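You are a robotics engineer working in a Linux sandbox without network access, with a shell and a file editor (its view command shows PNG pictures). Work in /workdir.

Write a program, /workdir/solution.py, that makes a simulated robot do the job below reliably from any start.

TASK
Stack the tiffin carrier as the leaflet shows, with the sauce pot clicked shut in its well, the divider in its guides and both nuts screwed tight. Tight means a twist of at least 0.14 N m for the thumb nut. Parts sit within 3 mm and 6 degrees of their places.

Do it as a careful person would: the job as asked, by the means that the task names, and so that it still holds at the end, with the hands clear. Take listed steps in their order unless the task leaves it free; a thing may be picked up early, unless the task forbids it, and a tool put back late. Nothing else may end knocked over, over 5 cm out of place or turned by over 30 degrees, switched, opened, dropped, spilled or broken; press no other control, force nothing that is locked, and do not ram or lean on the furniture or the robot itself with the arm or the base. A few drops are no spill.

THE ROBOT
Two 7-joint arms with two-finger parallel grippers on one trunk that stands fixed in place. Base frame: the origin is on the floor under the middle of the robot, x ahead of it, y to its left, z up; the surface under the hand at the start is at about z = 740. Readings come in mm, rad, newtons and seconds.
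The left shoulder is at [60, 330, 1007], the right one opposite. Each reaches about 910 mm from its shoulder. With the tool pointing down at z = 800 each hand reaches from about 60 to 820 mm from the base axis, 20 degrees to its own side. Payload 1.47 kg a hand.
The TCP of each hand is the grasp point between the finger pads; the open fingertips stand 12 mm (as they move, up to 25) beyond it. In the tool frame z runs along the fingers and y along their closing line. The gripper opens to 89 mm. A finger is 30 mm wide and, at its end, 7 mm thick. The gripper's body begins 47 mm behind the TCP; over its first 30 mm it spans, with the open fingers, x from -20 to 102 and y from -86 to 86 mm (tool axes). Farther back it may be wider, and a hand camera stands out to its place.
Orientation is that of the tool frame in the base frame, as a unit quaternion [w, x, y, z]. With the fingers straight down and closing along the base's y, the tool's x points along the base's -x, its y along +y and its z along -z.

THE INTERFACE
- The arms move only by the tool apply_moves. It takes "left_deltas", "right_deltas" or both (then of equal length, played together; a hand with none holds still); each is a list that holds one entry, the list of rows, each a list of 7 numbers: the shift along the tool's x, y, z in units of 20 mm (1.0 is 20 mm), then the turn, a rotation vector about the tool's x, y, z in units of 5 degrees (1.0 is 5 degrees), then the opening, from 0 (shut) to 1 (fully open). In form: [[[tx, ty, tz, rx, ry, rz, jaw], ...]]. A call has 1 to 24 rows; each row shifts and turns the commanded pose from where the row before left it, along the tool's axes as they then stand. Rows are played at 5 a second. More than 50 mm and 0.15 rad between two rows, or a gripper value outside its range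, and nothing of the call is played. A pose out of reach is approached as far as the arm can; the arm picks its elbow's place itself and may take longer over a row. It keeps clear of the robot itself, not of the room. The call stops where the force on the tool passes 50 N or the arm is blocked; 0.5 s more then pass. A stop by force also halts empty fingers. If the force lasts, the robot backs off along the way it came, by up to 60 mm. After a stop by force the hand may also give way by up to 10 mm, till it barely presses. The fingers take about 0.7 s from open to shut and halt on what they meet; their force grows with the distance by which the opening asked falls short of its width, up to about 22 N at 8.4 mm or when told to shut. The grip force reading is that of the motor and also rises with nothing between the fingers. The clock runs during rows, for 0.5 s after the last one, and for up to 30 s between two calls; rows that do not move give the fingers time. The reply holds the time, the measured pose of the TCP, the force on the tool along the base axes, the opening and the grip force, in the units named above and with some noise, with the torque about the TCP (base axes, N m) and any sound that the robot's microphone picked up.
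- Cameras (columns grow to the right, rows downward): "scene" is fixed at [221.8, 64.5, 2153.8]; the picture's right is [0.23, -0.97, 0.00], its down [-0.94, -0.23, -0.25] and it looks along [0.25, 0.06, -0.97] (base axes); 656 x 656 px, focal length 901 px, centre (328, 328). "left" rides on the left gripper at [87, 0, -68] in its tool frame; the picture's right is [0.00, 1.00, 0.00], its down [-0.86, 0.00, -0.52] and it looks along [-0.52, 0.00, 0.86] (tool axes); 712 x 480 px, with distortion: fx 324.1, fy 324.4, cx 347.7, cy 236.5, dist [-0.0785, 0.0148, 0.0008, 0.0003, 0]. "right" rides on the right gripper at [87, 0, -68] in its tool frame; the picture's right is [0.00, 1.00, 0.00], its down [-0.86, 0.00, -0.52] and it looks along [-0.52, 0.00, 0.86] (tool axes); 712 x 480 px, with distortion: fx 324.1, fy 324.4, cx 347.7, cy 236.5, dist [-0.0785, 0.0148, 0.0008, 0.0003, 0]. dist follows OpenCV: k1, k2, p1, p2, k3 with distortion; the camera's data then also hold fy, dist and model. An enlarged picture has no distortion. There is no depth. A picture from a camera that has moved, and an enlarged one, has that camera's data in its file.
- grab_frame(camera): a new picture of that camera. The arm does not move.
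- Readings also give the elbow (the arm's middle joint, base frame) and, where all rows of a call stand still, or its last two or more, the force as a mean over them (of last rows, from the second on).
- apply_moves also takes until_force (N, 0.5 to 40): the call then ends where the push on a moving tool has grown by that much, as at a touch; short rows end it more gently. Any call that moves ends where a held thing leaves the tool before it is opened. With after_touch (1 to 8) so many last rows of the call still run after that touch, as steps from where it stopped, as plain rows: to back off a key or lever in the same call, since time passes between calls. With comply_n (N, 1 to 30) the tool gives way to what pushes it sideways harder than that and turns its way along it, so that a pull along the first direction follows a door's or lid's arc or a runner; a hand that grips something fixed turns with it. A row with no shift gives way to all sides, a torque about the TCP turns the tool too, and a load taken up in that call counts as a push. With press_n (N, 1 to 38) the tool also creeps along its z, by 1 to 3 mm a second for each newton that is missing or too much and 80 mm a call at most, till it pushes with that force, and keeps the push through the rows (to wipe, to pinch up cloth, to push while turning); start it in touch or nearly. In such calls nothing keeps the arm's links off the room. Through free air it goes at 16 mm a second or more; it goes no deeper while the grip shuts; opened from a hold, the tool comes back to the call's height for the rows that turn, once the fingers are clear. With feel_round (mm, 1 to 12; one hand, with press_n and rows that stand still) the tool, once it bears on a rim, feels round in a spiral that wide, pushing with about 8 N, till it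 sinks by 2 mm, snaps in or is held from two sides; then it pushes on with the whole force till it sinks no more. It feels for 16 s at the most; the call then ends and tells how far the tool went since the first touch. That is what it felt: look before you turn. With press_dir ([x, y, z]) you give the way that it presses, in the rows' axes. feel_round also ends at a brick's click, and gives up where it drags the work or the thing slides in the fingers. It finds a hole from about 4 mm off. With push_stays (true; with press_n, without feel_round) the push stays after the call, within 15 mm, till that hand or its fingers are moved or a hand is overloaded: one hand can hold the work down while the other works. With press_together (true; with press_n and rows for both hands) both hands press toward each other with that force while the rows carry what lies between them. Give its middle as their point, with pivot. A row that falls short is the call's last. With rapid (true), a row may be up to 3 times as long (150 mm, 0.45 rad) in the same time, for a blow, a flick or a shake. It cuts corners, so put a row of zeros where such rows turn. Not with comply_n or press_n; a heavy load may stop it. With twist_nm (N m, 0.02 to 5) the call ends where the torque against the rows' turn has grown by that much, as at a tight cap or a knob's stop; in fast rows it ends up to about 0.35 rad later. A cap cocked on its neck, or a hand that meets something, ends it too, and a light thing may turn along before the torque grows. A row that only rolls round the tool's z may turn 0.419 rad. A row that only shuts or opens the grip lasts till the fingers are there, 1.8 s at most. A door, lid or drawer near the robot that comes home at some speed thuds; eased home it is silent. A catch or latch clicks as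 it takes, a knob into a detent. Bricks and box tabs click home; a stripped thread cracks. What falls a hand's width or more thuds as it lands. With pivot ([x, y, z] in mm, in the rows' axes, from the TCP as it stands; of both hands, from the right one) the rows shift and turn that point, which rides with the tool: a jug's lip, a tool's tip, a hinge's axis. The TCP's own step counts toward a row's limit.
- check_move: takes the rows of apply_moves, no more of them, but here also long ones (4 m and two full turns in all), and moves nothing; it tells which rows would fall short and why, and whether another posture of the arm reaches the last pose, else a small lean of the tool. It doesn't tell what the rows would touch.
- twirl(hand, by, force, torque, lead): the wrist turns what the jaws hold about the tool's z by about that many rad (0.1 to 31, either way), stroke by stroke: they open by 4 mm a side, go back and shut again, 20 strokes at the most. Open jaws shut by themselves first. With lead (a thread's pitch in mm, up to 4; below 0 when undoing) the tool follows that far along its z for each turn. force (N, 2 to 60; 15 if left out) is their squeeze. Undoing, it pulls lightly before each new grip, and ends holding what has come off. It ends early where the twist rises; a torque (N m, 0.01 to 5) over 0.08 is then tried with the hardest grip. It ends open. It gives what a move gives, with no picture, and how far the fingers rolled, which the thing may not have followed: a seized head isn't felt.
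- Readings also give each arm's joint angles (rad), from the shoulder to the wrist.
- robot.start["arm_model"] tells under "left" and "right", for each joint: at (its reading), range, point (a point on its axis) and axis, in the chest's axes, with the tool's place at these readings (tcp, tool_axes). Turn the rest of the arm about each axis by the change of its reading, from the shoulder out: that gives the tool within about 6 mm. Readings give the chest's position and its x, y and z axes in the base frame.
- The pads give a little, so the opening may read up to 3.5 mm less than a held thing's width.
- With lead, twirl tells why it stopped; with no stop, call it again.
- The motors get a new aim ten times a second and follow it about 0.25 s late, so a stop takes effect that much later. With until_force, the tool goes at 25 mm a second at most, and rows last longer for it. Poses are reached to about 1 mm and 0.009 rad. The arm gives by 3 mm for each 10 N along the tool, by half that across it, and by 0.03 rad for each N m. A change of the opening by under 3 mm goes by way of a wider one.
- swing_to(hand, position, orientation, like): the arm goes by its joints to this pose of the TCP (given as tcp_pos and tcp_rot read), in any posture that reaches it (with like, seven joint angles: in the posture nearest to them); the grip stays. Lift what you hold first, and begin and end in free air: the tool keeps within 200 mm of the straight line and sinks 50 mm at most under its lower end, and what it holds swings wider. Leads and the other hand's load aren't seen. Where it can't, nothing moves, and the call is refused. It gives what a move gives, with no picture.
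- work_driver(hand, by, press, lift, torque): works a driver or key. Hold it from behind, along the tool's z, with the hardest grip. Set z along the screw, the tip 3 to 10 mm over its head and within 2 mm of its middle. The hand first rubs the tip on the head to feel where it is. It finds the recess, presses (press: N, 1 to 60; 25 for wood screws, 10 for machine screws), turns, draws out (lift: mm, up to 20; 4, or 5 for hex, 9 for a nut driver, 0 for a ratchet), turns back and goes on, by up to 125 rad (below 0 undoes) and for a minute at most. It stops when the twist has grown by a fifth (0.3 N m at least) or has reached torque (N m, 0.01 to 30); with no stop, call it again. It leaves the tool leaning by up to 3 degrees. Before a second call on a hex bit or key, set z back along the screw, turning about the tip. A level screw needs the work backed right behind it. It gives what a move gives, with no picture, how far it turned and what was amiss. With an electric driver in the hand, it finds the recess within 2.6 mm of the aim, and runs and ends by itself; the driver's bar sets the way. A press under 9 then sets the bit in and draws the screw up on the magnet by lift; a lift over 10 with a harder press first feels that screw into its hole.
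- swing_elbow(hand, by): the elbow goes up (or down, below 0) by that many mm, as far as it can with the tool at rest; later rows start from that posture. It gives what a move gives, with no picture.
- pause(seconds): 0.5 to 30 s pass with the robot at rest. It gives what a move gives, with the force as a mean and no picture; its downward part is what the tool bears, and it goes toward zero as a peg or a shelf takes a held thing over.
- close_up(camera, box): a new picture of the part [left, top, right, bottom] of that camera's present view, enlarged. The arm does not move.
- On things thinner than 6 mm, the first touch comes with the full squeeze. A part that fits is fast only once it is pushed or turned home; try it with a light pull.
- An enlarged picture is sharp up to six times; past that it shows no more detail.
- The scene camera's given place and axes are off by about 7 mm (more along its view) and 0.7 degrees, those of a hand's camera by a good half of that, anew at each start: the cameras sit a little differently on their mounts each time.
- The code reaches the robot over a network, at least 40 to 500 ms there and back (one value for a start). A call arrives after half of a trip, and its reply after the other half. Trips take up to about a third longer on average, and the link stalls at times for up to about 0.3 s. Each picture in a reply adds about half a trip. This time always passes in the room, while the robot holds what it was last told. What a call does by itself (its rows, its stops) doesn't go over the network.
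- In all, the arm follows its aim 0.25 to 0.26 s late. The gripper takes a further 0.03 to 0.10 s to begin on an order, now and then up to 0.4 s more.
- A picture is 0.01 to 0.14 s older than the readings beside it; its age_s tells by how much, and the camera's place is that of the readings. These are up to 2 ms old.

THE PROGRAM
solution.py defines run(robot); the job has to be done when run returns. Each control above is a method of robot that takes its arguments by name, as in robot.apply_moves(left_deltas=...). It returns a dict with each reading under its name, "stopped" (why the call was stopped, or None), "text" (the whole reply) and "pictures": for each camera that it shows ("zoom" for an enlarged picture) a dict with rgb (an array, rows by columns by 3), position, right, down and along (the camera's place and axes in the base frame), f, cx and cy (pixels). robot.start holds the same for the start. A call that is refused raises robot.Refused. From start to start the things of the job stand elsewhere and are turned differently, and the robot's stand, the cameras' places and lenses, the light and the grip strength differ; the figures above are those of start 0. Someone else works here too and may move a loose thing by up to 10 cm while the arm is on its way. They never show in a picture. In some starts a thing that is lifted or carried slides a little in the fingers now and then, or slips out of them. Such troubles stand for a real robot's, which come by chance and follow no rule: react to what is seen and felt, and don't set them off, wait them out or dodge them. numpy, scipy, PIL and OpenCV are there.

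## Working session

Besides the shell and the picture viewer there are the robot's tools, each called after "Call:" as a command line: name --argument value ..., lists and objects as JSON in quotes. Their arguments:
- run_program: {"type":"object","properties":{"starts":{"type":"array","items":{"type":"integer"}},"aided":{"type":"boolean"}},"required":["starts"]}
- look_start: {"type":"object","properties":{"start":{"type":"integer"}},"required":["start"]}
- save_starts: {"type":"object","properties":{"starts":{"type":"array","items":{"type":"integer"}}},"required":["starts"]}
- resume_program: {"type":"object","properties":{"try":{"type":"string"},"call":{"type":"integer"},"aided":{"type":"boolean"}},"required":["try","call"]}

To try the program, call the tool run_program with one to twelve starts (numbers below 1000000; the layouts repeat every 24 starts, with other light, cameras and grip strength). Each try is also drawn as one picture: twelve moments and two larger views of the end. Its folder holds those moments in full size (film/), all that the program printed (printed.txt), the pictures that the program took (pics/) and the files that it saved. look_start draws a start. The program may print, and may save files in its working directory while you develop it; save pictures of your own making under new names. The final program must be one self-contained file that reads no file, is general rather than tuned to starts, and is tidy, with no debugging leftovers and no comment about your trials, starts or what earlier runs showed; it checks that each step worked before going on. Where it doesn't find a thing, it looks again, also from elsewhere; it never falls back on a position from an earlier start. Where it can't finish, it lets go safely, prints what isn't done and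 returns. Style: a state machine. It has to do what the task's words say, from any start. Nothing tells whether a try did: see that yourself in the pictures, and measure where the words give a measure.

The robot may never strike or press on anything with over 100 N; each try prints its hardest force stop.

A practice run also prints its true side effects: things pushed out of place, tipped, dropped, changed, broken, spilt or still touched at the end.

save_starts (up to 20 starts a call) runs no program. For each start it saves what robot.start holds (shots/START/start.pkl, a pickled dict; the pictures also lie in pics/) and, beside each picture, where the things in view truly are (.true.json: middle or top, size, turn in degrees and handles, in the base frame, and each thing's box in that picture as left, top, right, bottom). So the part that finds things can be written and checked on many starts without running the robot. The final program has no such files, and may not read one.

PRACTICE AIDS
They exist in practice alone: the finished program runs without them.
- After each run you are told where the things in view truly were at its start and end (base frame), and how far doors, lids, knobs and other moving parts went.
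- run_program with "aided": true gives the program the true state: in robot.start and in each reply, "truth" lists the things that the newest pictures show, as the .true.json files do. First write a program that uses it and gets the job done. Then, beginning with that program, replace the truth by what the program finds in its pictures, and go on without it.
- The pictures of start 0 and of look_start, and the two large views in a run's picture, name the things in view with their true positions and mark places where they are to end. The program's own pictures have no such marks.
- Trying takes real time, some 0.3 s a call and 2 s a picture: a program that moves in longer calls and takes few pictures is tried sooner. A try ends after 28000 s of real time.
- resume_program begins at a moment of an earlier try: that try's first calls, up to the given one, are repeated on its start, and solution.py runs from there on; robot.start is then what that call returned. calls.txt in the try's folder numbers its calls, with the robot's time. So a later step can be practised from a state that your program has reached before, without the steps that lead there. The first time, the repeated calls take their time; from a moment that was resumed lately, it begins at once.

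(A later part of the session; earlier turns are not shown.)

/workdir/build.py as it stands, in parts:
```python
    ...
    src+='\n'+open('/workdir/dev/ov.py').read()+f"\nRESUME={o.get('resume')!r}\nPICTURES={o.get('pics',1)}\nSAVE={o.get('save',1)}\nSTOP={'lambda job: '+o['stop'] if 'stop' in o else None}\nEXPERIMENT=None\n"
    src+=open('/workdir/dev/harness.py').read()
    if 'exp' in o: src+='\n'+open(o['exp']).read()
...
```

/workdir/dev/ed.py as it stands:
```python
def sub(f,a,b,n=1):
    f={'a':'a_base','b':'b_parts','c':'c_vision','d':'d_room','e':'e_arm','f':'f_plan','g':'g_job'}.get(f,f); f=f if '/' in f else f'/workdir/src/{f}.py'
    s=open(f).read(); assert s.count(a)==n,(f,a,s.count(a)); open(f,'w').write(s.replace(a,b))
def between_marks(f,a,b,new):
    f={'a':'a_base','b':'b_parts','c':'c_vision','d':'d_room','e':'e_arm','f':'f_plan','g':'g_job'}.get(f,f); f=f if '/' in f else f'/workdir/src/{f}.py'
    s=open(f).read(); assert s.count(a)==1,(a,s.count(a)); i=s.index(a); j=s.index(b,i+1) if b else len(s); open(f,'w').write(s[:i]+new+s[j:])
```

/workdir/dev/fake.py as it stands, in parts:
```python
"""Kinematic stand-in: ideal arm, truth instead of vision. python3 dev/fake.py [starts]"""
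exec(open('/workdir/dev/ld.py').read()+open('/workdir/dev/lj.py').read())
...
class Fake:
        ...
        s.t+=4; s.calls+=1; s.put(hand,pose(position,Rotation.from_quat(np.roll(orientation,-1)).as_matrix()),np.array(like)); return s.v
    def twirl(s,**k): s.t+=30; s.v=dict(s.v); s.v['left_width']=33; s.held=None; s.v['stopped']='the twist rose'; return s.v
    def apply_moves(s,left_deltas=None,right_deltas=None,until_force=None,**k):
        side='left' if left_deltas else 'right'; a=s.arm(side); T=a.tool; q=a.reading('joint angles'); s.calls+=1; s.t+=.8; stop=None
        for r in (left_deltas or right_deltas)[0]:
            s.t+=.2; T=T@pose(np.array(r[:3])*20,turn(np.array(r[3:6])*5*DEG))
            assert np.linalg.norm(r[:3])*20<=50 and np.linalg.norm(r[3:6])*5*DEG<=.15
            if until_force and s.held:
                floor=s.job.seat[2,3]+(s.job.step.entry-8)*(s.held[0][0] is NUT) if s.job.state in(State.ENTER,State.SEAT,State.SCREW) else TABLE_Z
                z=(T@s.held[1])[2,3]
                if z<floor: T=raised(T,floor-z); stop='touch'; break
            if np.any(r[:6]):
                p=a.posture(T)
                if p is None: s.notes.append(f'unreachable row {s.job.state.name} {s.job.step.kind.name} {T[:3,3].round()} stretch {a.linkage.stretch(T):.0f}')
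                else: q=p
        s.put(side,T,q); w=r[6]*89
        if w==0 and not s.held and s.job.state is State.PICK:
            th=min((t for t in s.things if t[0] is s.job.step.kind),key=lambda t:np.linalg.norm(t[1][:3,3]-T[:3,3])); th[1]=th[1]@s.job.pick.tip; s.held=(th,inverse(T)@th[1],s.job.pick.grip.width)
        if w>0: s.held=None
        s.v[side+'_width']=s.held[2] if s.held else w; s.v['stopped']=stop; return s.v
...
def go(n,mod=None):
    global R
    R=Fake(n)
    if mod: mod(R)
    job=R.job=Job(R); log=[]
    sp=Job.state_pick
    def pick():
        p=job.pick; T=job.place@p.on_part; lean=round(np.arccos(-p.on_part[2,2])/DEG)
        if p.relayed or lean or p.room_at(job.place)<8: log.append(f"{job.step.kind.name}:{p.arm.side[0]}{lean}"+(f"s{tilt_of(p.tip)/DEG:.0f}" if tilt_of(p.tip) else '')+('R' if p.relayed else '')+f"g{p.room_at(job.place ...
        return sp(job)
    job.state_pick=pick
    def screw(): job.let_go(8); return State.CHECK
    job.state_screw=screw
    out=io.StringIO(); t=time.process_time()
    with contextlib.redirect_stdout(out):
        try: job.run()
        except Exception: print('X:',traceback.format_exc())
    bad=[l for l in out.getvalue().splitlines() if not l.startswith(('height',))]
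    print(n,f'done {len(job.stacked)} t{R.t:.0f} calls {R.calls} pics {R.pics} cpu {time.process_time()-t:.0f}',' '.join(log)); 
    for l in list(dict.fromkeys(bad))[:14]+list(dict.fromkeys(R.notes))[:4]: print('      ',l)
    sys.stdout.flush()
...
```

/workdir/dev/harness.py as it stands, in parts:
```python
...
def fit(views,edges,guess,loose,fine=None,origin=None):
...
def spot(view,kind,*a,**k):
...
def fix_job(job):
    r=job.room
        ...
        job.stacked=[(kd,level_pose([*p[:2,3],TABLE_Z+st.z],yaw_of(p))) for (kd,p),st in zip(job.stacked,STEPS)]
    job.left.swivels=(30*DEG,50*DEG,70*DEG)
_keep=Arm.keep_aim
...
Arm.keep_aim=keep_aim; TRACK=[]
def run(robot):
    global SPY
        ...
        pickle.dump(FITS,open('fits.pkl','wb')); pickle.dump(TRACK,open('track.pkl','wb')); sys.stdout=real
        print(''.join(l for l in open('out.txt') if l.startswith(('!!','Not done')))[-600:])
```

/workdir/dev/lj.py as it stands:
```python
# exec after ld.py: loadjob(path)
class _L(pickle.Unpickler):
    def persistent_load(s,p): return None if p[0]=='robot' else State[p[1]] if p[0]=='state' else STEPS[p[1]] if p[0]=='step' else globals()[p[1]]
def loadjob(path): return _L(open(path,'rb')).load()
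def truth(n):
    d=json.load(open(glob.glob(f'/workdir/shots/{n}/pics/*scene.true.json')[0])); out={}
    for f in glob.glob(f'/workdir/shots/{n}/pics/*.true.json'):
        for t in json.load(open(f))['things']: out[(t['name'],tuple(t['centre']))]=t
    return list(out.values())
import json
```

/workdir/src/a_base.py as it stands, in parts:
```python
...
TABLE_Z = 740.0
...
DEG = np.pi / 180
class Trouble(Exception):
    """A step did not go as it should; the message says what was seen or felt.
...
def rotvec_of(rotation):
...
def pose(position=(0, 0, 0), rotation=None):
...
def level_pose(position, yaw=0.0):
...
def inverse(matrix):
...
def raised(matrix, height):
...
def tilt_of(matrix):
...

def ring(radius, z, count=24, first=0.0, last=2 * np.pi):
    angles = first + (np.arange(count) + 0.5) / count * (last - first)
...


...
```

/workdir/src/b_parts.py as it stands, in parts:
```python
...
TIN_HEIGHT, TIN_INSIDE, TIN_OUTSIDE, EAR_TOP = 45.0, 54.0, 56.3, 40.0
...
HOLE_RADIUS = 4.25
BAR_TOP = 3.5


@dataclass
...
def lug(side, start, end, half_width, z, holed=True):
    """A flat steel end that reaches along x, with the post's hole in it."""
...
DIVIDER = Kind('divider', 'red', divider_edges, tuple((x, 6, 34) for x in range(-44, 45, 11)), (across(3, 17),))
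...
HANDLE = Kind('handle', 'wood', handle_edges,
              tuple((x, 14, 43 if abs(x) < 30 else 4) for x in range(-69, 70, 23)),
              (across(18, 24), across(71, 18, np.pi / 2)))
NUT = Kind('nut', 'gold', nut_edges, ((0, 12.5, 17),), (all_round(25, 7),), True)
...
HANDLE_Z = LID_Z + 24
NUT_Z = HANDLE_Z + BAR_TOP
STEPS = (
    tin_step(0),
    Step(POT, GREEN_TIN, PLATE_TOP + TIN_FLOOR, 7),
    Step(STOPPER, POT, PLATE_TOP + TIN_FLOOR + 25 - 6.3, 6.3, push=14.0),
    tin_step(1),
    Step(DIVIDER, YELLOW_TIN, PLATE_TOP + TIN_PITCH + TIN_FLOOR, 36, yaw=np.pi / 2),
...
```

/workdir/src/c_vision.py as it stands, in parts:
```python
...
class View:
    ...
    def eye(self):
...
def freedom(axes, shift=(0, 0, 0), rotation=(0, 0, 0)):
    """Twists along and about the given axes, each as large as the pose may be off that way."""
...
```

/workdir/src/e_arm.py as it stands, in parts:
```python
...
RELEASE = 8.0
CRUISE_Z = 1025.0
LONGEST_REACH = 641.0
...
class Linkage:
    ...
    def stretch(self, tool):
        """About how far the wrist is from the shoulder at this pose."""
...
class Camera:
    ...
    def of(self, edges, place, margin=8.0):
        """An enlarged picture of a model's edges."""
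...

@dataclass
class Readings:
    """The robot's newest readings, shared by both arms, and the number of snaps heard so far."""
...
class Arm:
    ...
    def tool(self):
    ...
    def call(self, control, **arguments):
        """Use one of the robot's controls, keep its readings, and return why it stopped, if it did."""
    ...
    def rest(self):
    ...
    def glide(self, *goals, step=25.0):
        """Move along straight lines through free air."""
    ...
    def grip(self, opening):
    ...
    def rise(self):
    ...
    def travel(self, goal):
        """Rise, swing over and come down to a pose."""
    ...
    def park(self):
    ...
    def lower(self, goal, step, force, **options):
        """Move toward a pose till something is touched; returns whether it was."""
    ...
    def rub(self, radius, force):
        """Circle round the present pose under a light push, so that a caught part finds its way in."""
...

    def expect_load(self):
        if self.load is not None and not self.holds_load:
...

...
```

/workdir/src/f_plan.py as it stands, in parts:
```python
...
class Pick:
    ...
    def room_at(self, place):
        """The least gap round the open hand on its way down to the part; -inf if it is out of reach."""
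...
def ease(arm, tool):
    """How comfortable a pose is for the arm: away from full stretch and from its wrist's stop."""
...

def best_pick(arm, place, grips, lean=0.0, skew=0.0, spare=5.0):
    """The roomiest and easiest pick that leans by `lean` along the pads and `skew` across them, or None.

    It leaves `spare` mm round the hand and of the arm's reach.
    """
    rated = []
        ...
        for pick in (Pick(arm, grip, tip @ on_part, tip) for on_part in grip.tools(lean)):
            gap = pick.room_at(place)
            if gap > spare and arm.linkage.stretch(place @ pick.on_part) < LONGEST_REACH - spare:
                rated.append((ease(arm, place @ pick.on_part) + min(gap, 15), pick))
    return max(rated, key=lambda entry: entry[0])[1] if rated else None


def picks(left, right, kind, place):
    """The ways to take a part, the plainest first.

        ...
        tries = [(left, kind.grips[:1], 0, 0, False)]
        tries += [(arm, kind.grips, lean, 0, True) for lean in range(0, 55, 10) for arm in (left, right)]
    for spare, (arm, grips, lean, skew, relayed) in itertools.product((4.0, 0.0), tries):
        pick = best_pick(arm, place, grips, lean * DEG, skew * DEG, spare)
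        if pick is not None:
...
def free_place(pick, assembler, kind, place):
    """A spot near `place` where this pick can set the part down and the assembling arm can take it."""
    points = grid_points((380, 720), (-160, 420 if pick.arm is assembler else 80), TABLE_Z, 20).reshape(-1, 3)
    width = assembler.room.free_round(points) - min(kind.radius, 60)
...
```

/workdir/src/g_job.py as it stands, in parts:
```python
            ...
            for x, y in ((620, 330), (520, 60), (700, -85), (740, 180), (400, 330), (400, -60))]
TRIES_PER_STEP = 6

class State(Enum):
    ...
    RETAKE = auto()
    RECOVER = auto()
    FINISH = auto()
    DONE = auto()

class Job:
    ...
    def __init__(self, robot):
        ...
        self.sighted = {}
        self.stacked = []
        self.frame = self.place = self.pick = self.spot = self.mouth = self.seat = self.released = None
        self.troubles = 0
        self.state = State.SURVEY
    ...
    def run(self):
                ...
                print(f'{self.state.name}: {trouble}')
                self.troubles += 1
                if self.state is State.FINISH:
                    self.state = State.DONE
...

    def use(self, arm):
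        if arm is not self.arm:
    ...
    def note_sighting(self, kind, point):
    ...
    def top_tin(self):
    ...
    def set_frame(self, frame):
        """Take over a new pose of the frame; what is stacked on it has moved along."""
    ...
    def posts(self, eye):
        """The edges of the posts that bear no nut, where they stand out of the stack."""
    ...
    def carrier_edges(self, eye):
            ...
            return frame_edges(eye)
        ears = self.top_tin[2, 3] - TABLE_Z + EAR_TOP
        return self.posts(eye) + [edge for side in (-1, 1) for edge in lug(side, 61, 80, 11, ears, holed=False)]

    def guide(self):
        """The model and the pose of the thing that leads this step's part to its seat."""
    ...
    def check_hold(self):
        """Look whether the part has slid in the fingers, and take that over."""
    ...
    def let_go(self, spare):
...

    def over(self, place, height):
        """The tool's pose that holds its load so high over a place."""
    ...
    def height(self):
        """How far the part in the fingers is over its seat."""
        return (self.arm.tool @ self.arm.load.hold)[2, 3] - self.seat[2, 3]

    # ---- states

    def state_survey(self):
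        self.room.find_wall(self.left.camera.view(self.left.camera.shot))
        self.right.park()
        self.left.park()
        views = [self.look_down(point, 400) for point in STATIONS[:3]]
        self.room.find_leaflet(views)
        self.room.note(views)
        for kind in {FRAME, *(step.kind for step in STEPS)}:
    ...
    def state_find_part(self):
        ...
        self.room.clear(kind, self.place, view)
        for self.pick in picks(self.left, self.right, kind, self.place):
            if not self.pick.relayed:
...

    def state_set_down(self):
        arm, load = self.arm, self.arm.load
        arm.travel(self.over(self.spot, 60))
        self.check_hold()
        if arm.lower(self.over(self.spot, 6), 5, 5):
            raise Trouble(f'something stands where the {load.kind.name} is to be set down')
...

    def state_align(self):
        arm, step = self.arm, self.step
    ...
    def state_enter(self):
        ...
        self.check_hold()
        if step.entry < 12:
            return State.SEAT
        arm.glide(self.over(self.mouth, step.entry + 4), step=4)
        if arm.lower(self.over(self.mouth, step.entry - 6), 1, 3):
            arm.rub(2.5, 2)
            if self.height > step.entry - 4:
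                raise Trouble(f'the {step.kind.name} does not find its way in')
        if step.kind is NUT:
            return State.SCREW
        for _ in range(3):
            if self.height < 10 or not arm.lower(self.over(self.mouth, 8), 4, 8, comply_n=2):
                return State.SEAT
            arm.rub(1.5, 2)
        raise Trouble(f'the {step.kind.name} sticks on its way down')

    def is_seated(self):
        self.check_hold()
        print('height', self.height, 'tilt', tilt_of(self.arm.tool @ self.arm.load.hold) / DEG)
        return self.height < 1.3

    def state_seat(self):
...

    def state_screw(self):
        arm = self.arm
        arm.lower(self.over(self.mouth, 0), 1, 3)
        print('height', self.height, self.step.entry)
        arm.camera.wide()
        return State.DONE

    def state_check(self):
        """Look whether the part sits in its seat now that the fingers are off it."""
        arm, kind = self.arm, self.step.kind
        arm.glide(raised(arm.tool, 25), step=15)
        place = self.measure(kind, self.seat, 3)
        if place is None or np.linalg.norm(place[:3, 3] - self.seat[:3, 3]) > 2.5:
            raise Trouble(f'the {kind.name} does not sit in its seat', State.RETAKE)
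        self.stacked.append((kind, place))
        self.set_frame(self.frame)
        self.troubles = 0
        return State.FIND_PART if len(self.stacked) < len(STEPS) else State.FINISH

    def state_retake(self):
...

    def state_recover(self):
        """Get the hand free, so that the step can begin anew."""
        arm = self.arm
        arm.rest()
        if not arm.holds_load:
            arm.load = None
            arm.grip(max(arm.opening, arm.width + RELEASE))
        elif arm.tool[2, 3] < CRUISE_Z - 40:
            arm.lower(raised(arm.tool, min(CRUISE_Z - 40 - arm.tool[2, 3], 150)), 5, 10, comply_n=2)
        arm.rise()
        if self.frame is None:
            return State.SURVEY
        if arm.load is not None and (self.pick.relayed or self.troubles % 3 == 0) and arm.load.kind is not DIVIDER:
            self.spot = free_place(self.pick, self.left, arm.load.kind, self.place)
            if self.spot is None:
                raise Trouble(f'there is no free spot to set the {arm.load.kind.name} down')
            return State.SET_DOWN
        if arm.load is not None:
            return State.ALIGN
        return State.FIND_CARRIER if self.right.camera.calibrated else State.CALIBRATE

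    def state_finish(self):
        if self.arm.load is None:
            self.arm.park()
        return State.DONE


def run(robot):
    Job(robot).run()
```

View /workdir/dev/o.png

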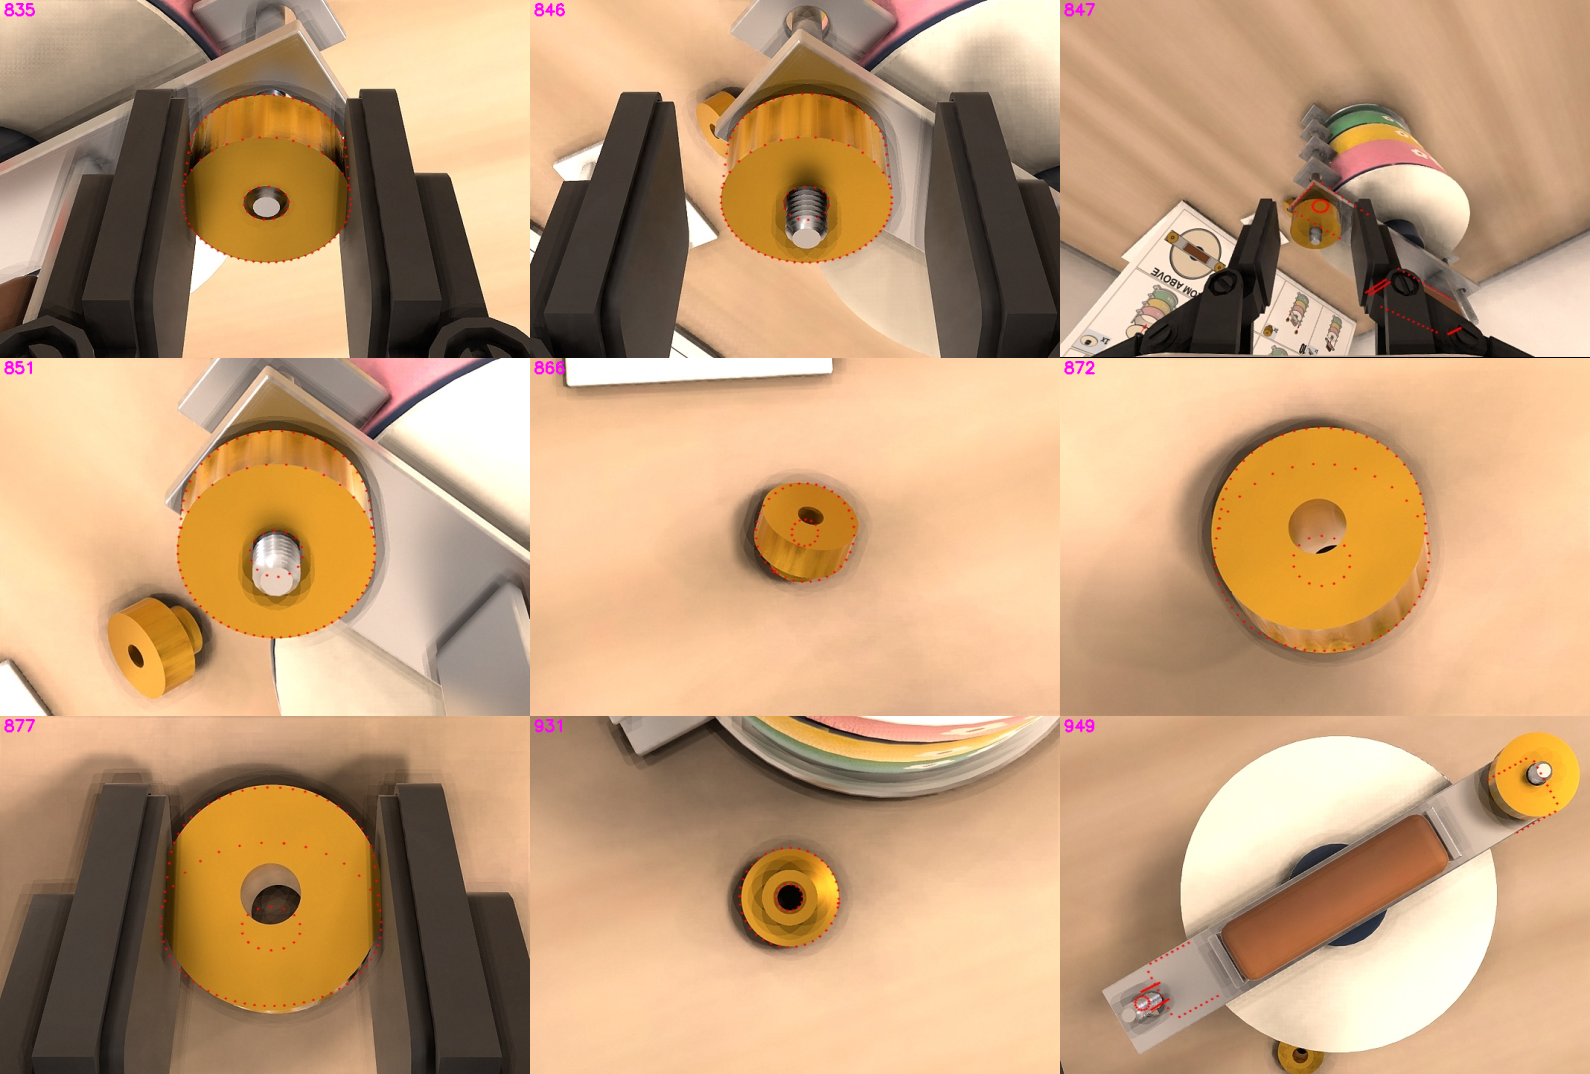

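```bash
cd /workdir; python3 - <<'E'
exec(open('/workdir/dev/ed.py').read())
sub('b','NUT_Z = HANDLE_Z + BAR_TOP\n','NUT_Z = HANDLE_Z + 4.2\n')
sub('b','BAR_TOP = 3.5\n','BAR_TOP = 3.5\nTHREAD_PITCH, THREAD_RUN, NUT_TORQUE = 1.0, 6.7, 0.22\n')
sub('e','''    def expect_load(self):''','''    def twirl(self, angle):
        """Turn a nut down (or up, below 0) along its thread; returns why that ended early, if it did."""
        stop = self.call('twirl', hand=self.side, by=angle, force=15, torque=NUT_TORQUE,
                         lead=float(np.sign(angle)) * THREAD_PITCH)
        self.opening = self.width
        return stop

    def expect_load(self):''')
sub('f','''def best_pick(arm, place, grips, lean=0.0, skew=0.0, spare=5.0):''','''def best_pick(arm, place, grips, lean=0.0, skew=0.0, spare=5.0, failed=()):''')
sub('f','''    It leaves `spare` mm round the hand and of the arm's reach.
''','''    It leaves `spare` mm round the hand and of the arm's reach, and is unlike the tool poses that `failed`.
''')
sub('f','''            gap = pick.room_at(place)
            if gap > spare and arm.linkage.stretch(place @ pick.on_part) < LONGEST_REACH - spare:
                rated.append((ease(arm, place @ pick.on_part) + min(gap, 15), pick))
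''','''            tool, gap = place @ pick.on_part, pick.room_at(place)
            if (gap > spare and arm.linkage.stretch(tool) < LONGEST_REACH - spare
                    and not any(alike(tool, other, 10, 20 * DEG) for other in failed)):
                rated.append((ease(arm, tool) + min(gap, 15), pick))
''')
sub('a','''def ring(''','''def alike(one, other, distance, angle):
    step = inverse(one) @ other
    return np.linalg.norm(step[:3, 3]) < distance and np.linalg.norm(rotvec_of(step)) < angle


def ring(''')
sub('f','def picks(left, right, kind, place):','def picks(left, right, kind, place, failed):')
sub('f','''        tries += [(arm, kind.grips, lean, 0, True) for lean in range(0, 55, 10) for arm in (left, right)]''','''        arms = (left, right) if place[1, 3] < RIGHT_ARM_LIMIT else (left,)
        tries += [(arm, kind.grips, lean, 0, True) for lean in range(0, 55, 10) for arm in arms]''')
sub('f','skew * DEG, spare)','skew * DEG, spare, failed)')
sub('f','420 if pick.arm is assembler else 80)','420 if pick.arm is assembler else RIGHT_ARM_LIMIT)')
sub('f','''@dataclass
class Pick:''','''RIGHT_ARM_LIMIT = 80.0


@dataclass
class Pick:''')
sub('g','TRIES_PER_STEP = 6','TRIES_PER_STEP = 9')
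sub('g','''    RECOVER = auto()
''','''    RECOVER = auto()
    GIVE_UP = auto()
''')
sub('g','''        self.stacked = []
''','''        self.stacked = []
        self.failed_picks = []
''')
between_marks('g',"                self.troubles += 1\n                if self.state is State.FINISH","    def use(",'''                self.state = self.after(trouble)
        for step in STEPS[len(self.stacked):]:
            print(f'Not done: the {step.kind.name}')

    def after(self, trouble):
        """The state to go on with when the present one has run into trouble."""
        self.troubles += 1
        if self.state is State.PICK:
            self.failed_picks.append(self.place @ self.pick.on_part)
        if self.state in (State.GIVE_UP, State.FINISH):
            return State(self.state.value + 1)
        return State.GIVE_UP if self.troubles >= TRIES_PER_STEP else trouble.remedy or State.RECOVER

    def step_done(self, place):
        self.stacked.append((self.step.kind, place))
        self.set_frame(self.frame)
        self.troubles, self.failed_picks = 0, []

''')
sub('g',"picks(self.left, self.right, kind, self.place):","picks(self.left, self.right, kind, self.place, self.failed_picks):")
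between_marks('g','        ears = self.top_tin','    def guide(','''        if any(kind is HANDLE for kind, _ in self.stacked):
            size = (42, 81, 12, HANDLE_Z + BAR_TOP)
        else:
            size = (61, 80, 11, self.top_tin[2, 3] - TABLE_Z + EAR_TOP)
        return self.posts(eye) + [edge for side in (-1, 1) for edge in lug(side, *size, holed=False)]

''')
between_marks('g','''    def state_set_down(self):''','    def state_align','''    def state_set_down(self):
        self.set_down(self.spot)
        return State.FIND_PART

''')
sub('g','''    def over(self, place, height):''','''    def set_down(self, spot):
        arm, kind = self.arm, self.arm.load.kind
        arm.travel(self.over(spot, 60))
        self.check_hold()
        if arm.lower(self.over(spot, 6), 5, 5):
            raise Trouble(f'something stands where the {kind.name} is to be set down')
        arm.lower(self.over(spot, -4), 1, 2)
        self.note_sighting(kind, spot[:3, 3])
        self.let_go(2 * self.pick.grip.margin)

    def withdraw(self):
        """Take the hand up and away: with its load if it still has one, else open."""
        arm = self.arm
        arm.rest()
        if not arm.holds_load:
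            arm.load = None
            arm.grip(max(arm.opening, arm.width + RELEASE))
        elif arm.tool[2, 3] < CRUISE_Z - 40:
            arm.lower(raised(arm.tool, min(CRUISE_Z - 40 - arm.tool[2, 3], 150)), 5, 10, comply_n=2)
        arm.rise()

    def over(self, place, height):''')
sub('g','''        return (self.arm.tool @ self.arm.load.hold)[2, 3] - self.seat[2, 3]
''','''        return (self.arm.tool @ self.arm.load.hold)[2, 3] - self.seat[2, 3]

    def find_nut(self, height):
        """The pose of the nut between the open fingers, expected so high over its seat."""
        guess = level_pose([*self.arm.tool[:2, 3], self.seat[2, 3] + height])
        view = self.arm.camera.of(nut_edges, guess, 12)
        nut, agreement = fit([view], nut_edges, guess, freedom(np.eye(3), (2, 2, 5)))
        if agreement < 0.6:
            raise Trouble('the nut is no longer on its post')
        return nut
''')
between_marks('g','        if step.entry < 12:','    def is_seated','''        if step.entry < 12:
            return State.SEAT
        arm.glide(self.over(self.mouth, step.entry + 4), step=4)
        if arm.lower(self.over(self.mouth, step.entry - 7), 1, 4, comply_n=2):
            arm.rub(2, 2)
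        self.check_hold()
        print('entered', self.height - step.entry, 'tilt', tilt_of(arm.tool @ arm.load.hold) / DEG)
        if self.height + step.kind.radius * tilt_of(arm.tool @ arm.load.hold) > step.entry - 2.5:
            raise Trouble(f'the {step.kind.name} does not find its way in')
        lowest = THREAD_RUN - 4 if step.kind is NUT else 8
        for _ in range(3):
            if self.height > lowest + 2:
                arm.lower(self.over(self.mouth, lowest), min(4, step.entry / 12), 6, comply_n=2)
            print('slid', self.height)
            if self.height < 9.5:
                return State.SCREW if step.kind is NUT else State.SEAT
            arm.rub(1.5, 2)
        raise Trouble(f'the {step.kind.name} sticks on its way down')

''')
between_marks('g','    def state_screw(self):','    def state_check','''    def state_screw(self):
        """Turn the nut down its thread till it is tight on the handle's bar."""
        arm = self.arm
        self.released, arm.load = arm.load or self.released, None
        for _ in range(4):
            stop = arm.twirl(25.0)
            nut = self.find_nut(THREAD_RUN / 3)
            height = nut[2, 3] - self.seat[2, 3]
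            print('nut height', height, stop)
            if stop and 'torque asked' in stop and height < 1.5:
                arm.glide(arm.aim @ pose((0, 0, -45)), step=12)
                self.step_done(nut)
                return State.FIND_CARRIER if len(self.stacked) < len(STEPS) else State.FINISH
            arm.lower(pose(raised(nut, self.released.hold[2, 3])[:3, 3], arm.aim[:3, :3]), 2, 5)
            if stop and height >= 1.5:
                arm.twirl(-3.0)
        raise Trouble('the nut does not come tight', State.GIVE_UP)

''')
sub('g','''        self.stacked.append((kind, place))
        self.set_frame(self.frame)
        self.troubles = 0
        return State.FIND_PART if len(self.stacked) < len(STEPS) else State.FINISH
''','''        self.step_done(place)
        return State.FIND_PART
''')
between_marks('g','    def state_recover(self):','def run(robot)','''    def state_recover(self):
        """Get the hand free, so that the step can begin anew."""
        self.withdraw()
        load = self.arm.load
        if self.frame is None:
            return State.SURVEY
        if load is None:
            return State.FIND_CARRIER if self.right.camera.calibrated else State.CALIBRATE
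        if load.kind is DIVIDER or not self.pick.relayed and self.troubles % 3:
            return State.ALIGN
        self.spot = free_place(self.pick, self.left, load.kind, self.place)
        if self.spot is None:
            raise Trouble(f'there is no free spot to set the {load.kind.name} down')
        return State.SET_DOWN

    def state_give_up(self):
        """Put what the hand holds back where it was taken from."""
        self.withdraw()
        if self.arm.load is not None:
            self.set_down(self.place)
        return State.FINISH

    def state_finish(self):
        arm = self.arm
        if arm.holds_load:
            arm.lower(raised(arm.tool, TABLE_Z - arm.tool[2, 3]), 5, 3)
            self.let_go(RELEASE)
        arm.load = None
        arm.park()
        return State.DONE


''')
sub('dev/fake.py',"def twirl(s,**k): s.t+=30; s.v=dict(s.v); s.v['left_width']=33; s.held=None; s.v['stopped']='the twist rose'; return s.v","def twirl(s,**k): s.t+=160; s.v=dict(s.v); s.v['left_width']=37; s.held=None; s.v['stopped']='torque asked'; s.job.find_nut=lambda h:s.job.seat; return s.v")
sub('dev/fake.py',"(s.job.step.entry-8)","THREAD_RUN")
sub('dev/fake.py',"    def screw(): job.let_go(8); return State.CHECK\n    job.state_screw=screw\n","")
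sub('dev/fake.py',"('height',)","('height','entered','slid','nut height')")
sub('dev/harness.py',"    job.left.swivels=","    job.__dict__.setdefault('failed_picks',[])\n    job.left.swivels=")
sub('dev/harness.py',"if l.startswith(('!!','Not done')))[-600:])","if l.startswith(('!!','Not done'))).replace('!! TROUBLE state_','')[-300:])")
E
(python3 dev/fake.py 1 3 & python3 dev/fake.py 8 9; wait)
```

```text
1 done 10 t1144 calls 427 pics 134 cpu 30 divider:l10g6 lid:l20Rg41 handle:r20Rg38 nut:l0g8
8 done 10 t1155 calls 429 pics 134 cpu 30 divider:l10g7 lid:r0Rg43 handle:r30Rg81
3 done 10 t1162 calls 430 pics 134 cpu 31 lid:r0Rg67 handle:r30Rg26
9 done 10 t1232 calls 461 pics 140 cpu 35 stopper:r0Rg36 divider:l2s2g30 lid:r10Rg35 handle:r30Rg91
```

```bash
cd /workdir; python3 build.py; df -h /workdir | tail -1
```

```text
/dev/vda        252G  3.0G   79G   4% /
```

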